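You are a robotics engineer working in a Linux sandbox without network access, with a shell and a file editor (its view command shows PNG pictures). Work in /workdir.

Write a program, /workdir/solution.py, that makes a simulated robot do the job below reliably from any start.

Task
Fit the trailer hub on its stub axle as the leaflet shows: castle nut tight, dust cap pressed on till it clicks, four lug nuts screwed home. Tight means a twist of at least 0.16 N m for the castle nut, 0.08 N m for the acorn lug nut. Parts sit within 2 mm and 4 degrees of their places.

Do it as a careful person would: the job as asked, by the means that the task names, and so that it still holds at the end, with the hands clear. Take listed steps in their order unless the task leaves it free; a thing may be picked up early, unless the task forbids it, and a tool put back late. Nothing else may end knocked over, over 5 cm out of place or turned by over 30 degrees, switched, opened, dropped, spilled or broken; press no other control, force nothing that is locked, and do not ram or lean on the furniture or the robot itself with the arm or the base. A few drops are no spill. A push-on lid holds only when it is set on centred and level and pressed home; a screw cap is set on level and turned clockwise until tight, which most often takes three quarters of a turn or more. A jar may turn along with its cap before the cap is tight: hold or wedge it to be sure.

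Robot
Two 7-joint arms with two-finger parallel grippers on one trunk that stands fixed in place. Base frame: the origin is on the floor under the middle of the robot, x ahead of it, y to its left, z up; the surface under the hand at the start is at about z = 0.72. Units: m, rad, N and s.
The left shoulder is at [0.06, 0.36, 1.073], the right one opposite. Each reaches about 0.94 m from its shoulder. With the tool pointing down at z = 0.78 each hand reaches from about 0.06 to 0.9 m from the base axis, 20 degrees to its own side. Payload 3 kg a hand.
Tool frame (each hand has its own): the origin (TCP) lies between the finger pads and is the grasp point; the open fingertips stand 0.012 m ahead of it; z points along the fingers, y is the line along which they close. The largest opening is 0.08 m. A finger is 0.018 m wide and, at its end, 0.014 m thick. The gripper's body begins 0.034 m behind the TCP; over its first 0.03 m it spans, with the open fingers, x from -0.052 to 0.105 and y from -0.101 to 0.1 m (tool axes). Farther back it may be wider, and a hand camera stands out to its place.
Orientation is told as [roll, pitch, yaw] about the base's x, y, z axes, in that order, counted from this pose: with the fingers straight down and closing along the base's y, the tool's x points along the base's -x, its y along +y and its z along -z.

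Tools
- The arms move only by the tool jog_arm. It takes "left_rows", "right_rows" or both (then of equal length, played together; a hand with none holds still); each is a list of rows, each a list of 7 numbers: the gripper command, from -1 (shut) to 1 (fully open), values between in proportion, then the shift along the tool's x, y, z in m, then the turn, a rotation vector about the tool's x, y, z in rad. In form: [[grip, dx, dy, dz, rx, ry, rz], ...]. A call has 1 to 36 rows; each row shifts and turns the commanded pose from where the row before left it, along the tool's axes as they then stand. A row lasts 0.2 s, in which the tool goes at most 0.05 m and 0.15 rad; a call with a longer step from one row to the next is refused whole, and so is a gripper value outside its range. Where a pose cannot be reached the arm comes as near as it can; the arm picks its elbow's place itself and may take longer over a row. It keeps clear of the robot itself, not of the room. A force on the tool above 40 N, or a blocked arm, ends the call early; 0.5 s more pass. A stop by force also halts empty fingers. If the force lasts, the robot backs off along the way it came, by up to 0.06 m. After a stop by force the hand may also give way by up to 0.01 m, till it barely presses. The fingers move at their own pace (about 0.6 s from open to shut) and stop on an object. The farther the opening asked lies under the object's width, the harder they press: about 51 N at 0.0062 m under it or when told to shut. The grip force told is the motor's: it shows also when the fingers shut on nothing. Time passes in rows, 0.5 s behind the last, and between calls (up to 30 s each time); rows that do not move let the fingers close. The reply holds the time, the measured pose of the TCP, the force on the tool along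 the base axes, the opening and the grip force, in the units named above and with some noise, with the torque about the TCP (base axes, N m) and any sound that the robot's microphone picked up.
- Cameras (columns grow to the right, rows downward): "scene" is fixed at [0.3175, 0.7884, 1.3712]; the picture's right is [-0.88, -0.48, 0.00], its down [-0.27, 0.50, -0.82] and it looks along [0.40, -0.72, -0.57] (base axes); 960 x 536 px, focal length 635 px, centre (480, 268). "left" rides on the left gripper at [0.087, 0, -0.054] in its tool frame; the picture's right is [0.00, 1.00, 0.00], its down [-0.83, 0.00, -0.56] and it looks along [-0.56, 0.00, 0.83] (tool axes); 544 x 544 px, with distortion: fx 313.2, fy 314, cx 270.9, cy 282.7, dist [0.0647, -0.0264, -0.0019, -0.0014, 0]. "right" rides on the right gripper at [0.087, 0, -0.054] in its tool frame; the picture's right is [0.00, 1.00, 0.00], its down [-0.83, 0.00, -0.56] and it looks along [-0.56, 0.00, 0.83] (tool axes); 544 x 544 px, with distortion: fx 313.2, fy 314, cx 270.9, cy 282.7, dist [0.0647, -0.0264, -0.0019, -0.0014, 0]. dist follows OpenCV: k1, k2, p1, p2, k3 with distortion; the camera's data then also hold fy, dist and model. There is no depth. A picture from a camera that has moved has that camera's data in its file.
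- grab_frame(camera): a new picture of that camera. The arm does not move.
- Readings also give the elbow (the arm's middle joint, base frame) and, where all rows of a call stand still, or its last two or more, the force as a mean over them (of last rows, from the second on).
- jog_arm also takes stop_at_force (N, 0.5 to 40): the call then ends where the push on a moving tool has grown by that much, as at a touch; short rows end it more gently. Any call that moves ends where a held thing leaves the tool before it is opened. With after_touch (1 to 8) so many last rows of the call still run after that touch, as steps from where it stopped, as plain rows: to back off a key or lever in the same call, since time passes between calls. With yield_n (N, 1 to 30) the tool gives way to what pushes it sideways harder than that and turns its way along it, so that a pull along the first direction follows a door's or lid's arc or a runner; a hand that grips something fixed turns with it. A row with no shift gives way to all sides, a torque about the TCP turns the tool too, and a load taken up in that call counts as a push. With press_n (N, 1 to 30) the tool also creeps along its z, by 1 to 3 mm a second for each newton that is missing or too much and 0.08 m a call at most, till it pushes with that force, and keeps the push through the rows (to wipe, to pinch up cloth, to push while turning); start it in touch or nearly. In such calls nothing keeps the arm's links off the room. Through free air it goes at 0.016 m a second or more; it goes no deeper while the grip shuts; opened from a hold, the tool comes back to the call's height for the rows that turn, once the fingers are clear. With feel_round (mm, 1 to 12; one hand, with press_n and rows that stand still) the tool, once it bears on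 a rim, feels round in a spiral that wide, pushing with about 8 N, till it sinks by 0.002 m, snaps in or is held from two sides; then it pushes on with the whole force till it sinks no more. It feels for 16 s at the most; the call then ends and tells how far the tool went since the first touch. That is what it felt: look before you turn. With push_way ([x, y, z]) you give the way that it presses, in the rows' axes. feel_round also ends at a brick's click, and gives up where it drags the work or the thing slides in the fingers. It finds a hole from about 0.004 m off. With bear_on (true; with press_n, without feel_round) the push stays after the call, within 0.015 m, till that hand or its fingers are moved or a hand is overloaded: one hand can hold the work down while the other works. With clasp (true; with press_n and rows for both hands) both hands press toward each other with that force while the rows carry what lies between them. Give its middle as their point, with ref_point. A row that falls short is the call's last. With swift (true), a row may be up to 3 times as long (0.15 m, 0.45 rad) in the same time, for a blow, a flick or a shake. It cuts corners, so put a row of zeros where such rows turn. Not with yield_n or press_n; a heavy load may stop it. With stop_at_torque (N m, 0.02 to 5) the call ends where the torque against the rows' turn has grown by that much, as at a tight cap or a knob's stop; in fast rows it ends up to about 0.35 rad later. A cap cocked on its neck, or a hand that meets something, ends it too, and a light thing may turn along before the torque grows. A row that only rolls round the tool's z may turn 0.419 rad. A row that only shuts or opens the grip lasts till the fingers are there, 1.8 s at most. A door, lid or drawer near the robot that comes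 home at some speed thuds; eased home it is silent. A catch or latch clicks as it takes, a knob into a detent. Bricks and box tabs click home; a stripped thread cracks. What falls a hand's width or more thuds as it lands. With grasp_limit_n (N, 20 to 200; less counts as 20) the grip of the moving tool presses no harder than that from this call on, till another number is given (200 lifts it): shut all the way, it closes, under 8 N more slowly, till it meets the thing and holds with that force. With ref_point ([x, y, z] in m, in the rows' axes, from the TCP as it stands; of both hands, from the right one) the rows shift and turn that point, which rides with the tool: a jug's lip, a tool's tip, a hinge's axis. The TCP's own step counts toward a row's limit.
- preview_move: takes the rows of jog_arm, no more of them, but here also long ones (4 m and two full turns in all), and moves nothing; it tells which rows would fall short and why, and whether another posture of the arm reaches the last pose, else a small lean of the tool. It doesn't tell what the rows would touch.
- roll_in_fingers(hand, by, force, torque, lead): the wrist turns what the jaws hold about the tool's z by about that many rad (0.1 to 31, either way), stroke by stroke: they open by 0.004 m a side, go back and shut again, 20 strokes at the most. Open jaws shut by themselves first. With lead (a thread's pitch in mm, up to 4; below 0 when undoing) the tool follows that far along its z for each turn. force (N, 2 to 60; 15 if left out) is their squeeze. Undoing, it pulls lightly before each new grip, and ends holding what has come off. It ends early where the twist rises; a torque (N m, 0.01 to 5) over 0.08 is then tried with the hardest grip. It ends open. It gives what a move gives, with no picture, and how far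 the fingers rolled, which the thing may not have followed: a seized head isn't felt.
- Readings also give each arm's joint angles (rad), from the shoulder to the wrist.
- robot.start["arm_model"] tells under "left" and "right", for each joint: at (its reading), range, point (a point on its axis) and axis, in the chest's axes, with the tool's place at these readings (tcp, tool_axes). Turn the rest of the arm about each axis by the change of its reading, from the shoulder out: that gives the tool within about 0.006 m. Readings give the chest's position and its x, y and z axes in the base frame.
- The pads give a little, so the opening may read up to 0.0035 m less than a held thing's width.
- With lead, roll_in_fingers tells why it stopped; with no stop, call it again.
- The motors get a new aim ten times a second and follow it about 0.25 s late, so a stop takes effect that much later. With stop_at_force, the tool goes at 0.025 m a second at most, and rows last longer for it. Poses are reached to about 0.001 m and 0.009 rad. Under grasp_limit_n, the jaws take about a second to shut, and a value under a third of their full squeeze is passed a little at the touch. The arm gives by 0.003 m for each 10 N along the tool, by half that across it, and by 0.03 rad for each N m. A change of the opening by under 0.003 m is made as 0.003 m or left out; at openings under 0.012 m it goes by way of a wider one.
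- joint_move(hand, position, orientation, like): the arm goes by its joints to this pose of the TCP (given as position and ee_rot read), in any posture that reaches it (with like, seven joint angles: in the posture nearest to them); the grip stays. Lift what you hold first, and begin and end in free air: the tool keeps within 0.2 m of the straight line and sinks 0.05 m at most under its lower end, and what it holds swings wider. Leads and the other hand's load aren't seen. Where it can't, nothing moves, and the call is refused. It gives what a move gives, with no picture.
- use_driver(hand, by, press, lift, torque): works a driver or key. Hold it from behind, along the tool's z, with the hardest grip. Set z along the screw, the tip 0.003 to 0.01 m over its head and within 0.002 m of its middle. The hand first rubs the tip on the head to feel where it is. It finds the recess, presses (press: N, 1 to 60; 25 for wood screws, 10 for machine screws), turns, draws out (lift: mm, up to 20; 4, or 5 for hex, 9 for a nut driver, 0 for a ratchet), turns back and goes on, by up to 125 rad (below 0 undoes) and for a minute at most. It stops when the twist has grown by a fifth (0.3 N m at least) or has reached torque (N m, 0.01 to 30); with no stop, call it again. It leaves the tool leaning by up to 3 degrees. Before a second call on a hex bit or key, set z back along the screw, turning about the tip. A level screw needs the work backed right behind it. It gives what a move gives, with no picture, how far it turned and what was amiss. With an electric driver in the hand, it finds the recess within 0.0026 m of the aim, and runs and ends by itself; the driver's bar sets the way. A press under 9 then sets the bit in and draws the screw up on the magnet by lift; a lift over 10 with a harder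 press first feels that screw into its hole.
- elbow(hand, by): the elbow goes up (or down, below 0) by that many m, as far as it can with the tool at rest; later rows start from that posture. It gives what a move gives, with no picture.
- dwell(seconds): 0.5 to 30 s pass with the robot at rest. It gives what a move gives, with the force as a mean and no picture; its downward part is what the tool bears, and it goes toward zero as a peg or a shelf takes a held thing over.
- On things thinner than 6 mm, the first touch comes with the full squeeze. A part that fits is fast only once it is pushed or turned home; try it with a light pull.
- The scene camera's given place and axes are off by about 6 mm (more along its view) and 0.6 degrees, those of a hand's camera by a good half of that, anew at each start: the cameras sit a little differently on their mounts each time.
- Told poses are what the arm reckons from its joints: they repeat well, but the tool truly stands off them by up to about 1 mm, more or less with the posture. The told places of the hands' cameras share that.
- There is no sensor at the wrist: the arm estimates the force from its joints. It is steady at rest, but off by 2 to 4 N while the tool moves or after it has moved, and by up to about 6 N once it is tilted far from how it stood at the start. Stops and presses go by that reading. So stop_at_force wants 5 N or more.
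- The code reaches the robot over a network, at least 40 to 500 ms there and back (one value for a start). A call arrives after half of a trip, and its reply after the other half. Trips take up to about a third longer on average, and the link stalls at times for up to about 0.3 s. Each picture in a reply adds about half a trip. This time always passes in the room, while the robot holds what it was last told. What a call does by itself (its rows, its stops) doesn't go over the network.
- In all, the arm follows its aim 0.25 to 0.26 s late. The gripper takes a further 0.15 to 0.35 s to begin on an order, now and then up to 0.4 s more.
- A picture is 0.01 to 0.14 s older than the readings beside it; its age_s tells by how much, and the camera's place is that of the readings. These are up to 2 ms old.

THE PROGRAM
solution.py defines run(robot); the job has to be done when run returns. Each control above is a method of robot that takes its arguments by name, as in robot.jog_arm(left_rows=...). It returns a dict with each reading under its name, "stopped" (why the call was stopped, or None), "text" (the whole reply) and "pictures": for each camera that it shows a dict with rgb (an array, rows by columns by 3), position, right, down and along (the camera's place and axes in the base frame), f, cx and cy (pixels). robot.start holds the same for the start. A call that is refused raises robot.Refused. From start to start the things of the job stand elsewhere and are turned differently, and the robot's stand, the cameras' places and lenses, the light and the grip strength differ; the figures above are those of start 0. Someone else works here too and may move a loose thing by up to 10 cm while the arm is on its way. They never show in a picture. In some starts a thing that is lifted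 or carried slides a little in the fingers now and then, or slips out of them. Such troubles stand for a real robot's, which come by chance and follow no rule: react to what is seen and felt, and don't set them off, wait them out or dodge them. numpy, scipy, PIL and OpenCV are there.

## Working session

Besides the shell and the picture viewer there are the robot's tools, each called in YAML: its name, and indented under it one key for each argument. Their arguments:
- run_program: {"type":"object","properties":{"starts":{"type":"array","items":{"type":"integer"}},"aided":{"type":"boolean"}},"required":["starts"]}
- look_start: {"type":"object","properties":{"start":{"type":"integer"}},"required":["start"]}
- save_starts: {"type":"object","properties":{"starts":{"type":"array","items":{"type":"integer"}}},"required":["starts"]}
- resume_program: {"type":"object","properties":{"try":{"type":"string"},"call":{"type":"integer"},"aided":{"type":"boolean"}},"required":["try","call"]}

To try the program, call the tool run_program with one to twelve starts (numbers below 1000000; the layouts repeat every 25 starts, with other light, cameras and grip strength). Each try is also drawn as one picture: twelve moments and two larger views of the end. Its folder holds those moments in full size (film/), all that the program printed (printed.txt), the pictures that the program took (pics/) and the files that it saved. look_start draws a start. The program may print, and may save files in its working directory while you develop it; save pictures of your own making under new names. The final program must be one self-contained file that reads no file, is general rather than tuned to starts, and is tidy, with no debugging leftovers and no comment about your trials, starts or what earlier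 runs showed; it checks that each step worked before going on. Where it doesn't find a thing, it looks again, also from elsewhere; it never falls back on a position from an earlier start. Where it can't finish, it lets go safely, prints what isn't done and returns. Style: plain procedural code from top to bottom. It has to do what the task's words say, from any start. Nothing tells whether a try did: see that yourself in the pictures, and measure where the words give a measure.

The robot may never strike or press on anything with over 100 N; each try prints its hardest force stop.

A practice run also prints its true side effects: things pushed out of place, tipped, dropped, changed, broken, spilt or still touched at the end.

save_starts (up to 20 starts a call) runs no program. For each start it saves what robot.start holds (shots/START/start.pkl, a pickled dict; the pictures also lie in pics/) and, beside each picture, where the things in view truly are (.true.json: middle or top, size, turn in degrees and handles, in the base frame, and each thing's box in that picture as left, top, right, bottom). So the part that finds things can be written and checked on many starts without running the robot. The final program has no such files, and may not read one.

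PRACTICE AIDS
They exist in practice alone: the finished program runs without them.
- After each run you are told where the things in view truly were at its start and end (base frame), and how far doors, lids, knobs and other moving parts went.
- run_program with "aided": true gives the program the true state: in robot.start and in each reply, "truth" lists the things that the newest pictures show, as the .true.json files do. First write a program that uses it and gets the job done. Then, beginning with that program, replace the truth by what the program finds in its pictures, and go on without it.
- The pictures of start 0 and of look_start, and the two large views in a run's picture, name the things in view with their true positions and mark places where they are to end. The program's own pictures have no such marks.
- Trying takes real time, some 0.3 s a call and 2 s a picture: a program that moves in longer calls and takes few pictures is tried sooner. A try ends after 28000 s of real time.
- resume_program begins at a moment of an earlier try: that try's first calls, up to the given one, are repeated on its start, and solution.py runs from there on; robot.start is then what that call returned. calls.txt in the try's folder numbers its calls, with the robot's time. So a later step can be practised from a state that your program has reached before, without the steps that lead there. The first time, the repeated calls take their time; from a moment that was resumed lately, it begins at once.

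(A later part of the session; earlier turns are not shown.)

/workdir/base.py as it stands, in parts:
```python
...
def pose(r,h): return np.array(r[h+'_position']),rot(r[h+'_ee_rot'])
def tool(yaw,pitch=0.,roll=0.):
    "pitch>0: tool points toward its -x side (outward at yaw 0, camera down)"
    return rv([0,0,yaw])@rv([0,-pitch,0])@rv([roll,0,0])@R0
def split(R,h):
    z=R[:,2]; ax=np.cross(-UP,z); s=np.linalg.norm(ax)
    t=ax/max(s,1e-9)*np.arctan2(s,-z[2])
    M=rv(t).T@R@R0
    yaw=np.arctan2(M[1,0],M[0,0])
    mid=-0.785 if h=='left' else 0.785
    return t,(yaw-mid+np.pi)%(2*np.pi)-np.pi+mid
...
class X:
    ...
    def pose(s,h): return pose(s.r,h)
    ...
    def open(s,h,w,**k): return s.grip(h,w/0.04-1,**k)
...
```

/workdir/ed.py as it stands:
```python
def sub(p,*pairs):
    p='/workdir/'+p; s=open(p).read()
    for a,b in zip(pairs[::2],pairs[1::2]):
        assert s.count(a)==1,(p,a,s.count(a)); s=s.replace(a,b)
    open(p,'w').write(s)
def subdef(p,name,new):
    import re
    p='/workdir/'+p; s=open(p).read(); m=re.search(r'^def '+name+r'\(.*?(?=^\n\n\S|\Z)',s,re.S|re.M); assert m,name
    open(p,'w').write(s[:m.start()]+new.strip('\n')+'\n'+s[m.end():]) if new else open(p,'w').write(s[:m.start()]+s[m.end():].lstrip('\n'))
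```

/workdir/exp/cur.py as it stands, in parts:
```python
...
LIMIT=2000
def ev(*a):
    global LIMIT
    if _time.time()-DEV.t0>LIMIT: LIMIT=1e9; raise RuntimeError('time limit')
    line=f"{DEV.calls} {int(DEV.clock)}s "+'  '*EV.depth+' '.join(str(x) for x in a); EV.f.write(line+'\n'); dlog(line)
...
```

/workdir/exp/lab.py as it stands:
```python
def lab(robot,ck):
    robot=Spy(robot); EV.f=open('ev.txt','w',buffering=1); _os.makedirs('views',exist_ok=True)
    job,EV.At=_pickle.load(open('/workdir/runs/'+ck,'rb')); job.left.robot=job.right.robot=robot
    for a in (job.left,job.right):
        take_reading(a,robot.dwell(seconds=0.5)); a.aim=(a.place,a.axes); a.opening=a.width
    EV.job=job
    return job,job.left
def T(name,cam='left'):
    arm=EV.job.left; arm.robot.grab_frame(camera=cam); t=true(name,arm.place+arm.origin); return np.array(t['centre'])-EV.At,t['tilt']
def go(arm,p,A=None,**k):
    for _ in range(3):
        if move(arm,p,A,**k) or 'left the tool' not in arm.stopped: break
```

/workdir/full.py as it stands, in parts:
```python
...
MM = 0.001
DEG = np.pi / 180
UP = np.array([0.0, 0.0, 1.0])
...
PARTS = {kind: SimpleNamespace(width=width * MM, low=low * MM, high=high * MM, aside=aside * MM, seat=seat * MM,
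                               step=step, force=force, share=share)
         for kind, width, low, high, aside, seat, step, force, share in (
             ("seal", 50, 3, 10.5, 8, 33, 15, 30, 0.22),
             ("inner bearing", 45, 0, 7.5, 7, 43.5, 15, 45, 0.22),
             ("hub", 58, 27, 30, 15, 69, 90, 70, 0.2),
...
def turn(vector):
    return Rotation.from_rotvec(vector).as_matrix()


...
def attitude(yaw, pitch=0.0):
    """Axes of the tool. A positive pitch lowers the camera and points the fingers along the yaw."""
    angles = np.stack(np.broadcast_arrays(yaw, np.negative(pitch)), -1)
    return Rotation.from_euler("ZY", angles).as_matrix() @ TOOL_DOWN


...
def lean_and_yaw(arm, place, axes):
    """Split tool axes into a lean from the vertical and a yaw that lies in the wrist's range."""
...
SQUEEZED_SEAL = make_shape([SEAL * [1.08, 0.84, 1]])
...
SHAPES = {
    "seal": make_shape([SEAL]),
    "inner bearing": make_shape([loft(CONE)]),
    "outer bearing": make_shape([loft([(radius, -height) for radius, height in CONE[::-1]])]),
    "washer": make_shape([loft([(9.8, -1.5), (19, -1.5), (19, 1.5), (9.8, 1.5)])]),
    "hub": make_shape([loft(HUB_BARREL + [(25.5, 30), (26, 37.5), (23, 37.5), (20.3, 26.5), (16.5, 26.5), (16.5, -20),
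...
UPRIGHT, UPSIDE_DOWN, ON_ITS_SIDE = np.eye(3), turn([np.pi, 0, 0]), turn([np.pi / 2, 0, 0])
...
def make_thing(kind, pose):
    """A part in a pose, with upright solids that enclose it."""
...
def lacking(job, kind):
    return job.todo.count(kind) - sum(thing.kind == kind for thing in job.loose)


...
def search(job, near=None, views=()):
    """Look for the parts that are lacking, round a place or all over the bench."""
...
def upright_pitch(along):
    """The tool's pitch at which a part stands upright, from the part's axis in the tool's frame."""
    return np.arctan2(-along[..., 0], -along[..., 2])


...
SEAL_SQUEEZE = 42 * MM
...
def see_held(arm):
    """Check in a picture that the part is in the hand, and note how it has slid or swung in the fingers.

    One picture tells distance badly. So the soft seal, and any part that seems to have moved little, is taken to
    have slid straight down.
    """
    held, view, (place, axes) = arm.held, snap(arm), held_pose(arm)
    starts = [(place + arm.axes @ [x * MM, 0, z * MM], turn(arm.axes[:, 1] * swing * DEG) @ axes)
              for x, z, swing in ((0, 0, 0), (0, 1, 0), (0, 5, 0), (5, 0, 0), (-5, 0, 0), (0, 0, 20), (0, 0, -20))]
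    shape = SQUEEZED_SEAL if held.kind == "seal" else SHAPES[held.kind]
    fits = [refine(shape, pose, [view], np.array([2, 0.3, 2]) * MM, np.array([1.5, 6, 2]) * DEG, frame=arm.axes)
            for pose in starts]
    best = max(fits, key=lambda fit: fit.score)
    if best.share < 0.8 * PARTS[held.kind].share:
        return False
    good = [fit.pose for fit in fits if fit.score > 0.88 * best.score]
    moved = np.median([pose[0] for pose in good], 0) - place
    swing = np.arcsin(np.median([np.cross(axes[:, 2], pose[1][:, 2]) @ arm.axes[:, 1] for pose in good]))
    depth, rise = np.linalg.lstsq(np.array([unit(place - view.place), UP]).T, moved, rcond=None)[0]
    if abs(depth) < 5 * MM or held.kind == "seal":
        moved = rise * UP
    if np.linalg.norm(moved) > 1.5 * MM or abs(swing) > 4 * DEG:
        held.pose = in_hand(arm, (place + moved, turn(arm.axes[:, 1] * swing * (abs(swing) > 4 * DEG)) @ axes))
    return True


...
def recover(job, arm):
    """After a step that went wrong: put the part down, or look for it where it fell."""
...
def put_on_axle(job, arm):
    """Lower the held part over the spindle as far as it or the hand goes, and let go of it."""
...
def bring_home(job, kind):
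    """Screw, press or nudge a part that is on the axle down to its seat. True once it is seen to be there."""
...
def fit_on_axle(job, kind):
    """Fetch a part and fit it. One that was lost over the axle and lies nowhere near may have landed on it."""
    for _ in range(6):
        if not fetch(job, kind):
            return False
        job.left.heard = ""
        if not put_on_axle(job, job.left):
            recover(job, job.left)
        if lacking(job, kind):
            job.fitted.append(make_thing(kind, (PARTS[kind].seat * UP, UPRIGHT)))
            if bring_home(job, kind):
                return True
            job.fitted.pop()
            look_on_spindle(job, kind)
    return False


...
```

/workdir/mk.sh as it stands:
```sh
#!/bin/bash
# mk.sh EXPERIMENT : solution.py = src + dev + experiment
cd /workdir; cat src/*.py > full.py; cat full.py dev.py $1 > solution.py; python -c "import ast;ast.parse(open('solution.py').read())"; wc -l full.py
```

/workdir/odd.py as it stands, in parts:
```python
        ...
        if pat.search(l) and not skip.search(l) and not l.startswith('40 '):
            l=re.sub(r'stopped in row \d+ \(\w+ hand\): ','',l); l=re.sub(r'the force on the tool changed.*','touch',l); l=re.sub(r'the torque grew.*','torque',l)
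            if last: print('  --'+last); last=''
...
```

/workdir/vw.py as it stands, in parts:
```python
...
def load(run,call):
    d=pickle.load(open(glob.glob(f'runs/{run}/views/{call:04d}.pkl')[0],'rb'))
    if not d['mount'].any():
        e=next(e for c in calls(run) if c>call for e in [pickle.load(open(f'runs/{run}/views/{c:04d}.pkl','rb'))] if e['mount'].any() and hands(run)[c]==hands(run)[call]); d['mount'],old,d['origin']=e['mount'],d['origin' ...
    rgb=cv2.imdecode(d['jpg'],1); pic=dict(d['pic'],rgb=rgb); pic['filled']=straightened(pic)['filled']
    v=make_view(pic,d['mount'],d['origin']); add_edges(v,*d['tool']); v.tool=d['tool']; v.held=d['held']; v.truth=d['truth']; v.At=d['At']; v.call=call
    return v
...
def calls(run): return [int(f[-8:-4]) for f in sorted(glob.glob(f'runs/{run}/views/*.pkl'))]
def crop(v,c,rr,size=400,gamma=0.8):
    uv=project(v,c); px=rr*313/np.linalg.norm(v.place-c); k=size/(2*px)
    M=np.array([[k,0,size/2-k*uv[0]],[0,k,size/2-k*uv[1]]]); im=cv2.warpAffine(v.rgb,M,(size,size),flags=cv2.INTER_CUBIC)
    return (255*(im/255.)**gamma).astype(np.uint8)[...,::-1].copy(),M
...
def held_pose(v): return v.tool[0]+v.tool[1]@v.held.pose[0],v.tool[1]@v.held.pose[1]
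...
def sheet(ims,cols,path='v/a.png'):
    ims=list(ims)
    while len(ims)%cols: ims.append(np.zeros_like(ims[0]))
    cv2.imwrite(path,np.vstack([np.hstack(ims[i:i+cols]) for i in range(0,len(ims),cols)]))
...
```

```bash
cd /workdir; python near.py 049 | sed 's/ sd//g; s/ [0-9]*:THUD//g; s/| turn.*//'; for r in 308 319; do echo == $r; awk '/RESTART/{p=1} /CHECKPOINT inner/{p=0} p' runs/049_start$r/ev.txt | grep "pick_up\|stop \|see_held\|found seal\|is_seated\|centre_seal" | sed 's/  */ /g; s/stopped in row//; s/sh 0.*sc/sc/' | cut -c1-150; done; grep -h "passed i" runs/049_start316/ev.txt | cut -c1-170
```

```text
049_start302 183:gone[L lug] 183:near 338:SEARCH 514:LEFT[L outer] 514:bring_over✗ 514:put_on_axle✗[L outer] 516:near 566:is_seated✗outer 566:push_down 968:LEFT[L lug] 968:bring_over✗ 970:near 1000:pick_up✗[L lug] 
049_start305 101:gone[L castle] 101:SEARCH 350:SEARCH 450:is_seated✗seal 450:centre_seal 772:gone[L lug] 772:near 869:LEFT[L lug] 869:bring_over✗ 871:near 
049_start308 299:SEARCH 373:unseen 373:bring_over✗ 373:put_on_axle✗[L seal] 374:unseen 375:unseen 377:near 407:unseen 407:pick_up✗[L seal] 408:unseen 409:unseen 411:near 518:is_seated✗inner 518:push_down 605:is_seated✗outer 605:push_down 
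049_start312 278:SEARCH 339:gone[L castle] 339:SEARCH 771:gone[R lug] 771:near 
049_start313 174:gone[L lug] 174:near 309:SEARCH 
049_start316 288:SEARCH 462:LEFT[L outer] 462:bring_over✗ 462:put_on_axle✗[L outer] 464:near 746:LEFT[L lug] 746:pick_up✗[L lug] 748:near 
049_start319 301:SEARCH 375:unseen 375:bring_over✗ 375:put_on_axle✗[L seal] 376:unseen 377:unseen 379:near 409:set_down✗[L seal] 411:near 564:is_seated✗outer 564:push_down 
049_start322 278:SEARCH 376:is_seated✗seal 376:centre_seal 619:LEFT[L dust] 620:pick_up✗[L dust] 622:near 771:LEFT[R lug] 771:pick_up✗[R lug] 773:near 794:gone[R lug] 794:near 
== 308
351 660s found seal(-105.2,165.3,11.0) tilt0 dir0 TRUE d(0.2,-0.3,0.0) y-90 t0
361 705s > pick_up L seal(-105.5,165.1,11.0) tilt0 dir106 TRUE d(0.5,-0.1,0.0) y-90 t0 [grasp[(-105.5,165.1,14.0) pitch-0 o66 c0.06] x6]
368 719s stop l (-104.7,164.5,23.7) goal (-105.5,165.1,54.0) F [-0.1 1.4 1.5] w43.2  1 (left hand): the held thing left the tool; 
369 720s stop l (-104.9,164.7,38.7) goal (-105.5,165.1,54.0) F [-0.7 0.3 1.1] w41.8  2 (left hand): the held thing left the tool; 
370 720s see_held seal True was (-0.2,-0.0,2.5) up0 fit (7.9,0.0,17.3) up5 sc160 w41.8 TRUE in hand (-1.4,0.4,25.7) t6
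370 720s < pick_up = True 
373 725s see_held seal False was (-0.1,0.0,22.5) up5 fit (2.6,-0.0,27.1) up43 sh -0.01 -0.01 -0.02 -0.01 0.01 0.14 -0.01 sc27 w42.0 TRUE in hand (114.
374 725s see_held seal False was (-0.1,0.0,22.5) up5 fit (0.9,0.0,24.2) up36 sc-25 w42.0 TRUE in hand (114.8,166.2,149.8) t0
375 725s see_held seal False was (-0.1,0.0,22.5) up5 fit (2.7,-0.0,25.2) up40 sh -0.01 -0.01 -0.01 -0.01 0.01 0.11 -0.01 sc5 w42.0 TRUE in hand (114.8
389 747s found seal(-105.4,165.4,11.0) tilt0 dir36 TRUE d(0.4,0.6,0.0) y-80 t0
398 762s > pick_up L seal(-105.3,166.0,11.0) tilt0 dir101 TRUE d(0.3,0.0,0.0) y-80 t0 [grasp[(-105.3,166.0,14.0) pitch0 o66 c0.15] x6]
404 774s stop l (-105.6,166.0,20.9) goal (-105.3,166.0,21.0) F [0.1 2.4 1. ] w40.1  7 (left hand): the held thing left the tool; 
407 777s see_held seal False was (0.4,-0.0,2.3) up0 fit (0.6,-0.0,1.8) up17 sc-83 w43.0 TRUE in hand (-5.8,2.1,40.7) t15
407 777s < pick_up = False 
408 777s see_held seal False was (0.4,-0.0,2.3) up0 fit (1.4,0.0,1.2) up18 sc-84 w43.0 TRUE in hand (-5.8,2.1,40.7) t15
409 777s see_held seal False was (0.4,-0.0,2.3) up0 fit (0.5,0.0,1.9) up17 sc-82 w43.0 TRUE in hand (-5.8,2.1,40.7) t15
423 798s found seal(-100.3,168.2,13.4) tilt14 dir22 TRUE d(0.3,-0.2,-0.4) y-98 t15
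432 812s > pick_up L seal(-100.3,168.0,12.8) tilt14 dir24 TRUE d(0.3,0.0,0.2) y-98 t15 [grasp[(-99.9,167.5,20.1) pitch31 o66 c0.40] x6]
438 827s < pick_up = True 
452 849s > pick_up L seal(-133.0,330.8,3.0) tilt0 dir0 TRUE d(-0.0,0.2,0.0) y-96 t0 [grasp[(-133.0,330.8,13.5) pitch-0 o66 c0.45] x6]
460 863s see_held seal True was (0.0,-0.0,10.9) up-0 fit (-2.3,0.0,12.5) up2 sc415 w40.8 TRUE in hand (-0.3,0.3,11.4) t0
460 863s < pick_up = True 
463 868s see_held seal True was (0.0,-0.0,10.9) up-0 fit (-1.0,-0.0,12.6) up2 sc369 w40.8 TRUE in hand (0.5,-0.4,11.1) t0
479 891s < is_seated seal = True 
== 319
353 608s found seal(-105.0,165.0,11.0) tilt0 dir-179 TRUE d(-0.0,-0.0,0.0) y-90 t0
363 650s > pick_up L seal(-105.3,165.2,11.0) tilt0 dir101 TRUE d(0.3,-0.2,0.0) y-90 t0 [grasp[(-105.3,165.2,14.0) pitch-0 o66 c0.02] x6]
369 664s stop l (-104.7,165.5,21.2) goal (-105.3,165.2,21.0) F [ 0. -0.1 1.8] w40.6  7 (left hand): the held thing left the tool; 
372 666s see_held seal True was (-0.1,-0.0,2.8) up0 fit (-3.1,0.0,4.1) up2 sc147 w40.6 TRUE in hand (-0.0,-0.4,0.2) t12
372 666s < pick_up = True 
375 671s see_held seal False was (-0.1,-0.0,2.8) up0 fit (0.5,-0.0,3.4) up2 sc41 w40.7 TRUE in hand (1.4,-0.1,0.7) t12
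376 671s see_held seal False was (-0.1,-0.0,2.8) up0 fit (-2.2,0.0,4.0) up2 sc85 w40.7 TRUE in hand (1.4,-0.1,0.7) t12
377 671s see_held seal False was (-0.1,-0.0,2.8) up0 fit (1.0,-0.0,2.9) up1 sc56 w40.7 TRUE in hand (1.4,-0.1,-0.3) t12
378 674s stop l (0.4,0.4,149.7) goal (-0.0,0.0,149.8) F [-0.5 -0.8 0.7] w58.8 ['heard: thud']
391 690s found seal(-1.3,-1.7,25.9) tilt29 dir93 TRUE d(1.3,1.7,7.1) y-9 t0
400 731s > pick_up L seal(-0.3,0.0,33.2) tilt0 dir139 TRUE d(0.3,-0.0,-0.2) y-9 t0 [grasp[(-1.3,-2.8,44.6) pitch52 o66 c1.21] x6]
406 755s < pick_up = True 
408 757s stop l (-34.8,-0.1,152.3) goal (-135.4,8.0,40.8) F [ 1.4 -0.5 -1.2] w33.5  5 (left hand): the held thing left the tool; 
423 778s found seal(-156.4,45.5,3.0) tilt0 dir16 TRUE d(0.4,-0.5,-0.0) y-72 t180
432 804s > pick_up L seal(-156.7,45.2,3.0) tilt0 dir136 TRUE d(0.7,-0.2,0.0) y-72 t180 [grasp[(-156.7,45.2,13.5) pitch-0 o66 c0.44] x6]
440 816s see_held seal True was (-0.0,-0.0,11.2) up0 fit (1.7,-0.0,9.0) up3 sc317 w41.9 TRUE in hand (-1.1,-0.3,10.2) t180
440 816s < pick_up = True 
443 821s see_held seal True was (-0.0,-0.0,11.2) up0 fit (2.3,0.0,9.2) up3 sc277 w41.9 TRUE in hand (0.1,-0.2,10.6) t180
459 841s < is_seated seal = True 
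238 439s     stop l (125.7,130.7,21.1) goal (126.6,130.5,20.5) F [3.1 0.5 2.1] w26.6 stopped in row 1 (left hand): the force on the tool passed i 
```

```bash
cd /workdir && export OMP_NUM_THREADS=1 OPENBLAS_NUM_THREADS=1; awk '$1>=228 && $1<=244' runs/049_start316/ev.txt | sed 's/  */ /g' | cut -c1-170 | grep -v carry_out | head; grep "^23[5-9] " runs/049_start316/log.txt | sed 's/q\[.*\] stop/ stop/' | cut -c1-230; python - <<'E'
from vw import *
ims=[]
for run,cs,c0 in (('049_start319',(426,429,432),(-156.7,45.2,3)),('049_start308',(446,449,452),(-133,330.8,3))):
    for c in cs:
        c=min(calls(run),key=lambda k:abs(k-c)); ims.append(crop(load(run,c),np.array(c0)*MM,0.035,280)[0])
for run,c in (('049_start319',372),('049_start319',375),('047_start314',452),('049_start308',463),('049_start319',443),('049_start308',370)):
    v=load(run,c); ims.append(crop(v,held_pose(v)[0],0.04,280)[0])
sheet(ims,6)
E
```

```text
228 419s < pick_up = True 
229 419s way 48 48 48 48 48 46 46 46 46 41
233 426s SCATTERED lug nut (-169.4,174.4,13.2)
233 426s > pick_up L lug nut(132.4,131.7,10.5) tilt94 dir-141 TRUE d(-1.4,-0.7,-0.5) y-50 t90 [grasp[(126.6,130.5,20.5) pitch48 o46 c3.13] x6]
238 439s stop l (125.7,130.7,21.1) goal (126.6,130.5,20.5) F [3.1 0.5 2.1] w26.6 stopped in row 1 (left hand): the force on the tool passed i 
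239 441s < pick_up = True 
240 441s way 76 92 103 115 115 128 138 148 153 153 153 129 106 83 59 56 56 56 56 56 56 56 55 54 49
242 449s stop l (-162.6,-154.2,31.7) goal (-163.0,-154.6,23.9) F [ 0.4 -1. 1.3] w19.7 stopped in row 5 (left hand): the force on the tool changed 
244 452s SCATTERED lug nut (-162.8,-148.3,12.9)
235 435.0 jog_arm l n=31  p[0.8923, 0.251, 0.7927] r[-0.051, 0.841, -3.03] F[0.9, 1.1, 1.0] T[-0.02, 0.2, -0.4] w0.0461 g0.0 q[0.169, 1.171, -0.159, 1.131, -1.243, 0.12, -1.646]  
236 grab_frame left 
237 438.0 jog_arm l n=5 {'stop_at_force': 7} p[0.8914, 0.2524, 0.7533] r[-0.051, 0.843, -3.029] F[-0.9, 0.8, 1.8] T[0.01, -0.02, -0.32] w0.0461 g0.1 q[0.178, 1.278, -0.19, 1.037, -1.253, 0.105, -1.597]  
238 439.6 jog_arm l n=1 {'grasp_limit_n': 40} p[0.891, 0.252, 0.7531] r[-0.047, 0.843, -3.023] F[3.1, 0.5, 2.1] T[0.0, 0.35, -0.24] w0.0266 g0.3  stopped in row 1 (left hand): the force on the tool passed its limit at 40 N (the re
239 441.4 jog_arm l n=5  p[0.892, 0.2503, 0.7931] r[-0.051, 0.834, -3.026] F[-0.2, 1.8, -1.3] T[-0.07, -0.06, -0.52] w0.0196 g38.0 q[0.168, 1.168, -0.148, 1.136, -1.229, 0.127, -1.662]  
```

View /workdir/v/a.png

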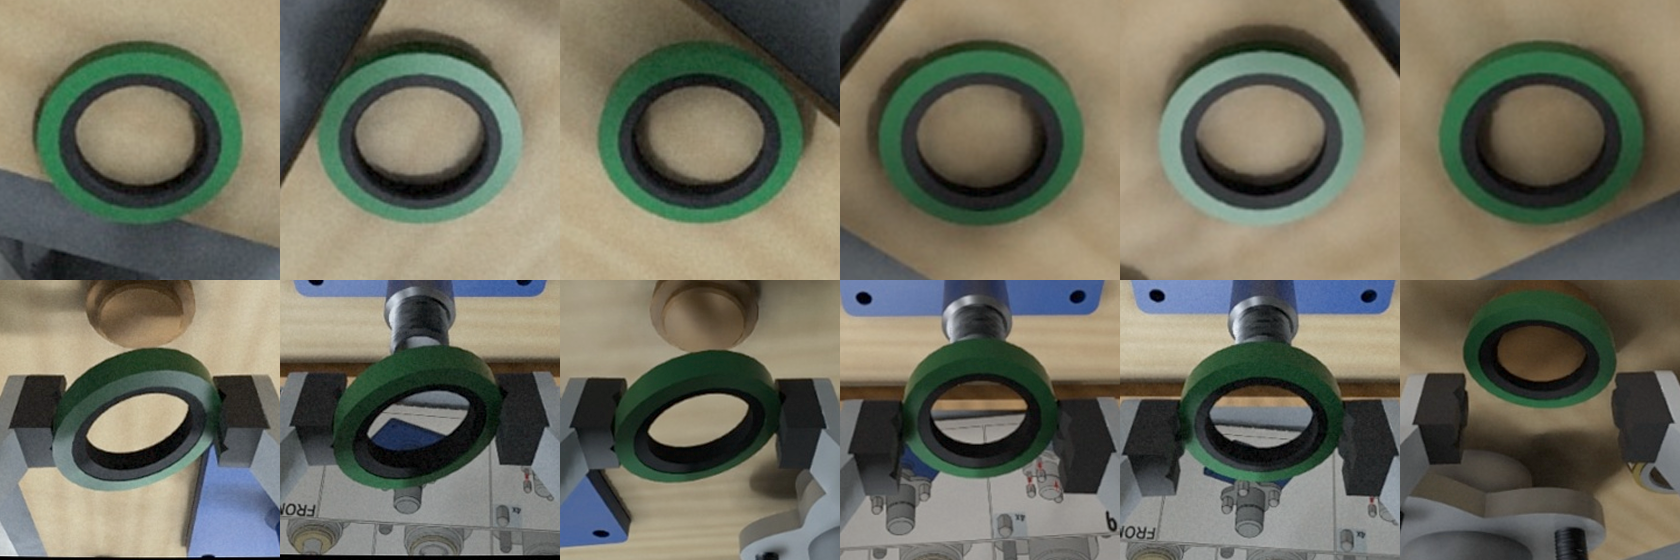

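```bash
cd /workdir && export OMP_NUM_THREADS=1 OPENBLAS_NUM_THREADS=1; python - <<'E'
from ed import *
sub('src/i_grasp.py','''    shape = SQUEEZED_SEAL if held.kind == "seal" else SHAPES[held.kind]
''','''    shape = SHAPES[held.kind]
    if held.kind == "seal":
        shape = SQUEEZED_SEAL
        starts += [(place + 2 * MM * UP, turn(arm.axes[:, 0] * roll * DEG) @ axes) for roll in (-12, 12)]
''')
sub('src/j_mount.py','''            recover(job, job.left)
        if lacking(job, kind):
''','''            recover(job, job.left)
            job.loose = [thing for thing in job.loose if np.hypot(*thing.pose[0][:2]) > 10 * MM]
        if lacking(job, kind):
''','"""Fetch a part and fit it. One that was lost over the axle and lies nowhere near may have landed on it."""',
'"""Fetch a part and fit it. One that was lost over the axle and lies nowhere beside it may have landed on it."""')
E
cat src/*.py > full.py; cat > t46.py <<'E'
from vw import *
import vw,copy,re
R=full.refine; L=[]
def refine(*a,**k): r=R(*a,**k); L.append(r.share); return r
full.refine=refine
cases=[]
for f in sorted(glob.glob('runs/04[579]*/ev.txt')):
    for l in open(f):
        m=re.search(r'^(\d+) .*see_held seal (True|False).*TRUE in hand \((.*?)\) t(\d+)',l)
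        if m:
            tr=np.array(eval(m[3]))
            if m[2]=='False' or 5<int(m[4])<170 or np.linalg.norm(tr)>16 or len(cases)%5==0: cases.append((f.split('/')[1],int(m[1]),m[2],tr,m[4]))
for run,c,old,tr,t in cases:
    v=load(run,c); arm=SimpleNamespace(held=copy.deepcopy(v.held),place=v.tool[0],axes=v.tool[1]); full.snap=lambda a:v; L.clear()
    r=full.see_held(arm); print(run,c,'old',old,'new',r,'best %.2f rolled %.2f'%(max(L),max(L[-2:])),arm.held.pose[0]*1000,'up%.0f'%np.degrees(upright_pitch(arm.held.pose[1][:,2])),'true',tr,t)
E
python t46.py
```

```text
045_start201 111 old True new True best 0.39 rolled 0.15 [0.09 0.   4.55] up6 true [-0.8  0.5  5. ] 5
045_start205 159 old True new True best 0.31 rolled 0.18 [ 0.34 -0.    2.23] up7 true [-1.9  0.8  3.9] 6
047_start314 418 old False new False best 0.02 rolled 0.02 [0.44 0.   3.1 ] up-0 true [-0.5  0.  43.1] 0
047_start314 419 old False new False best 0.02 rolled 0.02 [0.44 0.   3.1 ] up-0 true [-0.5  0.  43.1] 0
047_start314 420 old False new False best 0.03 rolled 0.03 [0.44 0.   3.1 ] up-0 true [-0.5  0.  43.1] 0
047_start314 452 old False new True best 0.34 rolled 0.34 [-0.71  0.    1.01] up8 true [0.7 0.6 0.1] 12
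047_start314 453 old True new True best 0.35 rolled 0.35 [-0.71  0.    0.92] up8 true [0.7 0.6 0.1] 12
049_start305 421 old True new True best 0.32 rolled 0.23 [ 0.6  -0.    8.36] up0 true [ 3.6 -0.9  7.5] 8
049_start305 424 old True new True best 0.38 rolled 0.25 [ 0.61 -0.   10.76] up0 true [3.7 0.3 9.2] 8
049_start305 426 old True new True best 0.38 rolled 0.21 [ 0.61 -0.   10.74] up0 true [3.8 0.1 9.2] 7
049_start305 428 old True new True best 0.37 rolled 0.22 [ 0.61 -0.   10.74] up0 true [2.9 0.6 8.7] 7
049_start308 370 old True new True best 0.25 rolled 0.03 [-0.11  0.   22.89] up0 true [-1.4  0.4 25.7] 6
049_start308 373 old False new False best 0.04 rolled 0.02 [-0.11  0.   22.51] up5 true [114.8 166.2 149.8] 0
049_start308 374 old False new False best 0.07 rolled 0.02 [-0.11  0.   22.51] up5 true [114.8 166.2 149.8] 0
049_start308 375 old False new False best 0.13 rolled 0.03 [-0.11  0.   22.51] up5 true [114.8 166.2 149.8] 0
049_start308 407 old False new False best 0.02 rolled 0.01 [ 0.36 -0.    2.3 ] up0 true [-5.8  2.1 40.7] 15
049_start308 408 old False new False best 0.02 rolled 0.01 [ 0.36 -0.    2.3 ] up0 true [-5.8  2.1 40.7] 15
049_start308 409 old False new False best 0.03 rolled 0.01 [ 0.36 -0.    2.3 ] up0 true [-5.8  2.1 40.7] 15
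049_start319 372 old True new True best 0.35 rolled 0.35 [-0.08  0.    0.33] up0 true [-0.  -0.4  0.2] 12
049_start319 375 old False new True best 0.31 rolled 0.31 [-0.09  0.    1.05] up0 true [ 1.4 -0.1  0.7] 12
049_start319 376 old False new True best 0.31 rolled 0.31 [-0.09  0.    0.94] up0 true [ 1.4 -0.1  0.7] 12
049_start319 377 old False new True best 0.31 rolled 0.31 [-0.09  0.    0.94] up0 true [ 1.4 -0.1 -0.3] 12
```

```bash
cd /workdir && ls runs/049_start319/ck*; grep "^37[12] " runs/049_start319/calls.txt; cat > exp/e46.py <<'E'
MAX_SEARCHES=4; LIMIT=3000
def run(robot):
    import glob
    ck=sorted(glob.glob('/workdir/runs/049_start319/ck_*.pkl'))[0]
    job,arm=lab(robot,ck[len('/workdir/runs/'):])
    job.loose=[t for t in job.loose if t.kind!='seal']
    arm.held=_pickle.load(open('/workdir/runs/049_start319/views/0372.pkl','rb'))['held']; arm.opening=SEAL_SQUEEZE; arm.aim=(arm.place,attitude(lean_and_yaw(arm,arm.place,arm.axes)[1]))
    try:
        print(see_held(arm),put_on_axle(job,arm)); job.fitted.append(make_thing('seal',(PARTS['seal'].seat*UP,UPRIGHT))); print(bring_home(job,'seal'))
    except Exception: print(_tb.format_exc()[-400:])
E
cat exp/main.py exp/lab.py exp/e46.py > exp/cur.py; ./mk.sh exp/cur.py
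```

```text
runs/049_start319/ck_354.pkl
runs/049_start319/ck_460.pkl
runs/049_start319/ck_493.pkl
runs/049_start319/ck_526.pkl
runs/049_start319/ck_575.pkl
runs/049_start319/ck_608.pkl
runs/049_start319/ck_675.pkl
runs/049_start319/ck_714.pkl
371 666.3 s jog_arm
372 666.6 s grab_frame
1828 full.py
```

resume_program:
  try: "049_start319"
  call: 372
  aided: true

```text
start 319: the program ran to its end; ended at 739 s after 53 calls; force stops 0; side effects: none; picture: runs/050_start319/film.png
truly, at the start (base frame, m): grease seal middle [0.66, 0.285, 0.743], turned -90.0 degrees; taper bearing middle [0.66, 0.365, 0.747], turned -90.0 degrees; taper bearing middle [0.66, -0.045, 0.747], turned -90.0 degrees; alloy trailer hub middle [0.782, 0.305, 0.77], turned -4.0 degrees; spindle washer middle [0.66, -0.125, 0.741], turned -90.0 degrees; castle nut middle [0.575, -0.065, 0.735], turned -69.0 degrees; dust cap middle [0.835, -0.254, 0.747], turned 42.0 degrees; acorn lug nut middle [0.818, -0.086, 0.742], turned -172.0 degrees; acorn lug nut middle [0.602, 0.094, 0.742], turned 112.0 degrees; acorn lug nut middle [0.588, -0.183, 0.742], turned 1.0 degrees; acorn lug nut middle [0.754, -0.26, 0.731], turned 125.0 degrees; stub axle middle [0.765, 0.12, 0.795], turned -90.0 degrees; trailer hub board middle [0.755, 0.12, 0.734], turned -90.0 degrees
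truly, at the end (base frame, m): grease seal middle [0.765, 0.119, 0.765], turned 1.0 degrees; taper bearing middle [0.66, 0.365, 0.747], turned -90.0 degrees; taper bearing middle [0.66, -0.045, 0.747], turned -90.0 degrees; spindle washer middle [0.66, -0.125, 0.741], turned -90.0 degrees; castle nut middle [0.747, -0.007, 0.739], turned -67.0 degrees; acorn lug nut middle [0.633, 0.004, 0.742], turned 139.0 degrees; acorn lug nut middle [0.628, -0.175, 0.742], turned -17.0 degrees; acorn lug nut middle [0.822, -0.058, 0.742], turned -164.0 degrees; stub axle middle [0.765, 0.12, 0.795], turned -90.0 degrees; trailer hub board middle [0.755, 0.12, 0.734], turned -90.0 degrees; trailer hub leaflet middle [1.077, 0.076, 0.853], turned -97.0 degrees
True True
True
```

```bash
cd /workdir && cat src/*.py > full.py && cp full.py solution.py && wc -l solution.py && python -c "import ast;ast.parse(open('solution.py').read())" && ls runs | tail -5 && tail -60 solution.py
```

```text
1828 solution.py
049_start313
049_start316
049_start319
049_start322
050_start319
    """Roughly where the axle stands. Where the first pictures don't show it, the hands look from other places."""
    pictures = [straightened(start["pictures"][name]) for name in ("left", "right")]
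    for x, y in ((0.55, 0.2), (0.45, 0.35), (0.65, 0.3)):
        if find_plate(pictures) is not None:
            break
        for arm in (job.left, job.right):
            move(arm, [x, np.copysign(y, arm.shoulder[1]), 0.38], attitude(0.0))
            pictures.append(snap(arm).picture)
    return find_plate(pictures)


def get_to_know_the_bench(job, start):
    """Find the axle, calibrate both hands' cameras on its plate and find the parts."""
    origin = locate_axle(job, start)
    if origin is None:
        return False
    set_origin(job.right, origin)
    views = []
    for arm in (job.right, job.left):
        set_origin(job.left, job.right.origin)
        taken = calibrate(job, arm)
        if not taken:
            return False
        views += taken
    search(job, views=views)
    for _ in range(8):
        doubtful = [thing for thing in job.loose if not thing.sure]
        if doubtful:
            inspect(job, nearer_arm(job, doubtful[0].pose[0]), doubtful[0])
        elif any(lacking(job, kind) for kind in PARTS):
            search(job)
    return True


def do_steps(job):
    if not job.fitted:
        clear_behind_axle(job)
    while job.todo[0] != "lug nut":
        job.setbacks = 0
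        if not fit_on_axle(job, job.todo[0]):
            return False
        job.todo.pop(0)
    return fit_lug_nuts(job)


def make_job(robot):
    return SimpleNamespace(left=make_arm(robot, "left"), right=make_arm(robot, "right"), loose=[], fitted=[], empty=[],
                           unknown=ANY_PART, todo=list(PARTS) + ["lug nut"] * 3, setbacks=0)


def run(robot):
    job, done = make_job(robot), False
    try:
        done = get_to_know_the_bench(job, robot.start) and do_steps(job)
    except robot.Refused as refusal:
        print("A move was refused:", refusal)
    for arm in (job.left, job.right):
        empty_hand(job, arm)
        park(job, arm)
    print("The hub is fitted." if done else "Not done: " + (", ".join(job.todo) or "turning the hub to its angle"))
```

run_program:
  starts: [412,413,414,415,416,417]

```text
start 412: the program ran to its end; ended at 1998 s after 980 calls; force stops 0; side effects: none; picture: runs/051_start412/film.png
truly, at the start (base frame, m): grease seal middle [0.66, 0.285, 0.743], turned -90.0 degrees; taper bearing middle [0.66, 0.365, 0.747], turned -90.0 degrees; taper bearing middle [0.66, -0.045, 0.747], turned -90.0 degrees; alloy trailer hub middle [0.752, 0.419, 0.77], turned 91.0 degrees; spindle washer middle [0.66, -0.125, 0.741], turned -90.0 degrees; castle nut middle [0.79, -0.052, 0.739], turned -21.0 degrees; dust cap middle [0.603, -0.239, 0.747], turned 106.0 degrees; acorn lug nut middle [0.675, 0.006, 0.742], turned 167.0 degrees; acorn lug nut middle [0.723, -0.064, 0.742], turned -178.0 degrees; acorn lug nut middle [0.603, 0.059, 0.742], turned 125.0 degrees; acorn lug nut middle [0.778, -0.287, 0.731], turned 78.0 degrees; stub axle middle [0.765, 0.12, 0.795], turned -90.0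 degrees; trailer hub board middle [0.755, 0.12, 0.734], turned -90.0 degrees
truly, at the end (base frame, m): alloy trailer hub middle [0.765, 0.117, 0.801], turned -90.0 degrees; dust cap middle [0.765, 0.117, 0.85], turned -44.0 degrees; acorn lug nut middle [0.728, 0.082, 0.81], turned 134.0 degrees; acorn lug nut middle [0.8, 0.081, 0.81], turned -137.0 degrees; acorn lug nut middle [0.801, 0.153, 0.81], turned -45.0 degrees; acorn lug nut middle [0.729, 0.153, 0.81], turned -135.0 degrees
The hub is fitted.

start 413: the program ran to its end; ended at 2474 s after 1451 calls; force stops 0; side effects: axle lug1 on the floor; axle lug3 on the floor; picture: runs/051_start413/film.png
truly, at the start (base frame, m): grease seal middle [0.66, 0.285, 0.743], turned -90.0 degrees; taper bearing middle [0.66, 0.365, 0.747], turned -90.0 degrees; taper bearing middle [0.66, -0.045, 0.747], turned -90.0 degrees; alloy trailer hub middle [0.776, 0.379, 0.77], turned 113.0 degrees; spindle washer middle [0.66, -0.125, 0.741], turned -90.0 degrees; castle nut middle [0.695, -0.257, 0.734], turned -30.0 degrees; dust cap middle [0.786, -0.134, 0.75], turned -73.0 degrees; acorn lug nut middle [0.871, 0.071, 0.742], turned 107.0 degrees; acorn lug nut middle [0.613, 0.137, 0.742], turned -166.0 degrees; acorn lug nut middle [0.799, -0.259, 0.731], turned -64.0 degrees; acorn lug nut middle [0.568, -0.251, 0.73], turned 25.0 degrees; stub axle middle [0.765, 0.12, 0.795], turned -90.0 degrees
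truly, at the end (base frame, m): alloy trailer hub middle [0.766, 0.119, 0.801], turned 1.0 degrees; dust cap middle [0.766, 0.12, 0.85], turned 72.0 degrees; acorn lug nut middle [0.803, 0.084, 0.81], turned -149.0 degrees; acorn lug nut middle [0.801, 0.156, 0.809], turned -101.0 degrees
The castle nut has left the hand; looking for it.
The lug nut has left the hand; looking for it.
The lug nut has left the hand; looking for it.
The lug nut has left the hand; looking for it.
Not done: lug nut, lug nut

start 414: the program ran to its end; ended at 1954 s after 1071 calls; force stops 0; side effects: none; picture: runs/051_start414/film.png
truly, at the start (base frame, m): grease seal middle [0.66, 0.185, 0.743], turned -90.0 degrees; taper bearing middle [0.66, 0.265, 0.747], turned -90.0 degrees; taper bearing middle [0.66, -0.145, 0.747], turned -90.0 degrees; alloy trailer hub middle [0.821, 0.276, 0.77], turned 135.0 degrees; spindle washer middle [0.66, -0.225, 0.741], turned -90.0 degrees; castle nut middle [0.623, -0.344, 0.739], turned 43.0 degrees; dust cap middle [0.884, -0.202, 0.75], turned -167.0 degrees; acorn lug nut middle [0.568, 0.013, 0.73], turned 24.0 degrees; acorn lug nut middle [0.827, -0.279, 0.742], turned -90.0 degrees; acorn lug nut middle [0.647, -0.014, 0.742], turned -171.0 degrees; acorn lug nut middle [0.572, -0.069, 0.731], turned -180.0 degrees; stub axle middle [0.765, 0.02, 0.795], turned -90.0 degrees
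truly, at the end (base frame, m): alloy trailer hub middle [0.764, 0.019, 0.801], turned -90.0 degrees; dust cap middle [0.764, 0.019, 0.85], turned -43.0 degrees; acorn lug nut middle [0.728, 0.055, 0.81], turned 46.0 degrees; acorn lug nut middle [0.8, 0.055, 0.81], turned -46.0 degrees; acorn lug nut middle [0.728, -0.017, 0.81], turned 123.0 degrees; acorn lug nut middle [0.8, -0.017, 0.81], turned -136.0 degrees
The lug nut has left the hand; looking for it.
The lug nut has left the hand; looking for it.
The hub is fitted.

start 415: the program ran to its end; ended at 1825 s after 1007 calls; force stops 0; side effects: none; picture: runs/051_start415/film.png
truly, at the start (base frame, m): grease seal middle [0.66, 0.285, 0.743], turned -90.0 degrees; taper bearing middle [0.66, 0.365, 0.747], turned -90.0 degrees; taper bearing middle [0.66, -0.045, 0.747], turned -90.0 degrees; alloy trailer hub middle [0.854, 0.33, 0.77], turned -11.0 degrees; spindle washer middle [0.66, -0.125, 0.741], turned -90.0 degrees; castle nut middle [0.609, -0.263, 0.733], turned 103.0 degrees; dust cap middle [0.627, 0.095, 0.75], turned 13.0 degrees; acorn lug nut middle [0.621, 0.172, 0.742], turned -90.0 degrees; acorn lug nut middle [0.768, -0.159, 0.742], turned 88.0 degrees; acorn lug nut middle [0.592, -0.137, 0.742], turned 136.0 degrees; acorn lug nut middle [0.622, -0.212, 0.742], turned 7.0 degrees
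truly, at the end (base frame, m): alloy trailer hub middle [0.765, 0.118, 0.801], turned 92.0 degrees; dust cap middle [0.765, 0.118, 0.85], turned 135.0 degrees; acorn lug nut middle [0.728, 0.153, 0.81], turned 46.0 degrees; acorn lug nut middle [0.8, 0.155, 0.81], turned -46.0 degrees; acorn lug nut middle [0.73, 0.081, 0.81], turned 135.0 degrees; acorn lug nut middle [0.802, 0.083, 0.81], turned -139.0 degrees
The lug nut has left the hand; looking for it.
The hub is fitted.

start 416: the program ran to its end; ended at 1749 s after 965 calls; force stops 0; side effects: none; picture: runs/051_start416/film.png
truly, at the start (base frame, m): grease seal middle [0.66, 0.285, 0.743], turned -90.0 degrees; taper bearing middle [0.66, 0.365, 0.747], turned -90.0 degrees; taper bearing middle [0.66, -0.045, 0.747], turned -90.0 degrees; alloy trailer hub middle [0.786, 0.431, 0.77], turned 62.0 degrees; spindle washer middle [0.66, -0.125, 0.741], turned -90.0 degrees; castle nut middle [0.837, -0.197, 0.739], turned 51.0 degrees; dust cap middle [0.589, -0.058, 0.75], turned -102.0 degrees; acorn lug nut middle [0.63, 0.157, 0.742], turned 49.0 degrees; acorn lug nut middle [0.627, 0.01, 0.742], turned 28.0 degrees; acorn lug nut middle [0.896, 0.252, 0.742], turned -50.0 degrees; acorn lug nut middle [0.766, 0.004, 0.742], turned -87.0 degrees; stub axle middle [0.765, 0.12, 0.795], turned -90.0 degrees; trailer hub board middle [0.755, 0.12, 0.734], turned -90.0 degrees
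truly, at the end (base frame, m): alloy trailer hub middle [0.765, 0.118, 0.801], turned 180.0 degrees; dust cap middle [0.765, 0.118, 0.85], turned 107.0 degrees; acorn lug nut middle [0.8, 0.082, 0.81], turned -151.0 degrees; acorn lug nut middle [0.801, 0.154, 0.81], turned -61.0 degrees; acorn lug nut middle [0.728, 0.082, 0.81], turned 119.0 degrees; acorn lug nut middle [0.729, 0.154, 0.81], turned 26.0 degrees
The hub is fitted.

start 417: the program ran to its end; ended at 2073 s after 1226 calls; force stops 0; side effects: none; picture: runs/051_start417/film.png
truly, at the start (base frame, m): grease seal middle [0.66, 0.335, 0.743], turned -90.0 degrees; taper bearing middle [0.66, 0.415, 0.747], turned -90.0 degrees; taper bearing middle [0.66, 0.005, 0.747], turned -90.0 degrees; alloy trailer hub middle [0.835, 0.41, 0.77], turned 73.0 degrees; spindle washer middle [0.66, -0.075, 0.741], turned -90.0 degrees; castle nut middle [0.82, -0.095, 0.739], turned 91.0 degrees; dust cap middle [0.605, 0.162, 0.75], turned -24.0 degrees; acorn lug nut middle [0.641, 0.082, 0.742], turned 176.0 degrees; acorn lug nut middle [0.744, -0.211, 0.731], turned -41.0 degrees; acorn lug nut middle [0.872, -0.118, 0.742], turned -151.0 degrees; acorn lug nut middle [0.88, 0.204, 0.742], turned -26.0 degrees; stub axle middle [0.765, 0.17, 0.795], turned -90.0 degrees; trailer hub board middle [0.755, 0.17, 0.734], turned -90.0 degrees
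truly, at the end (base frame, m): alloy trailer hub middle [0.766, 0.169, 0.801], turned -179.0 degrees; dust cap middle [0.766, 0.169, 0.85], turned 122.0 degrees; acorn lug nut middle [0.802, 0.134, 0.81], turned -136.0 degrees; acorn lug nut middle [0.801, 0.206, 0.81], turned -45.0 degrees; acorn lug nut middle [0.772, -0.061, 0.742], turned -80.0 degrees; acorn lug nut middle [0.731, 0.132, 0.81], turned 137.0 degrees
Not done: lug nut
```

```bash
cd /workdir && ls runs/051_start413 runs/051_start417 && ls runs/051_start413/pics | wc -l && head -c 1500 runs/051_start413/calls.txt && wc -l src/*.py
```

```text
runs/051_start413:
calls.txt
film
film.png
pics
printed.txt
solution.py

runs/051_start417:
calls.txt
film
film.png
pics
printed.txt
solution.py
700
1 3.4 s jog_arm
2 4.4 s joint_move
3 4.5 s preview_move
4 8.5 s jog_arm
5 8.5 s grab_frame
6 8.7 s preview_move
7 11.4 s jog_arm
8 11.5 s grab_frame
9 11.6 s preview_move
10 16.1 s jog_arm
11 16.1 s grab_frame
12 16.3 s preview_move
13 20.0 s jog_arm
14 20.1 s grab_frame
15 20.2 s preview_move
16 22.8 s jog_arm
17 22.8 s grab_frame
18 23.0 s preview_move
19 24.2 s jog_arm
20 24.2 s grab_frame
21 28.8 s jog_arm
22 30.0 s joint_move
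23 30.1 s preview_move
24 33.5 s jog_arm
25 33.5 s grab_frame
26 33.7 s preview_move
27 36.8 s jog_arm
28 36.9 s grab_frame
29 37.0 s preview_move
30 40.0 s jog_arm
31 40.0 s grab_frame
32 40.2 s preview_move
33 44.1 s jog_arm
34 44.2 s grab_frame
35 44.4 s preview_move
36 48.7 s jog_arm
37 48.8 s grab_frame
38 48.9 s preview_move
39 50.6 s jog_arm
40 50.7 s grab_frame
41 55.5 s jog_arm
42 57.1 s joint_move
43 57.2 s preview_move
44 60.4 s jog_arm
45 60.4 s grab_frame
46 60.6 s preview_move
47 63.7 s jog_arm
48 63.8 s grab_frame
49 64.0 s preview_move
50 65.5 s jog_arm
51 65.6 s grab_frame
52 65.8 s preview_move
53 69.0 s jog_arm
54 69.0 s grab_frame
55 72.3 s jog_arm
56 73.1 s joint_move
57 73.2 s preview_move
58 77.7 s jog_arm
59 77.8 s grab_frame
60 77.9 s preview_move
61 80.5 s jog_arm
62 80.5 s grab_frame
63 80.7 s preview_move
64 82.5 s jog_arm
65 82.5 s grab_frame
66 82.7 s preview_move
67 85.8 s jog_arm
68 85.9 s grab_frame
69 86.1 s preview_move
70 88.1 s jog_arm
71 88.1 s grab_frame
72 88.3 s preview_move
73 91.4 s jog_arm
74 91.5 s grab_f   66 src/a_head.py
  136 src/b_motion.py
  157 src/c_plan.py
  162 src/d_camera.py
   83 src/e_shapes.py
  102 src/f_fit.py
  144 src/g_find.py
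  133 src/h_things.py
  382 src/i_grasp.py
  243 src/j_mount.py
  155 src/k_lugs.py
   65 src/l_run.py
 1828 total
```

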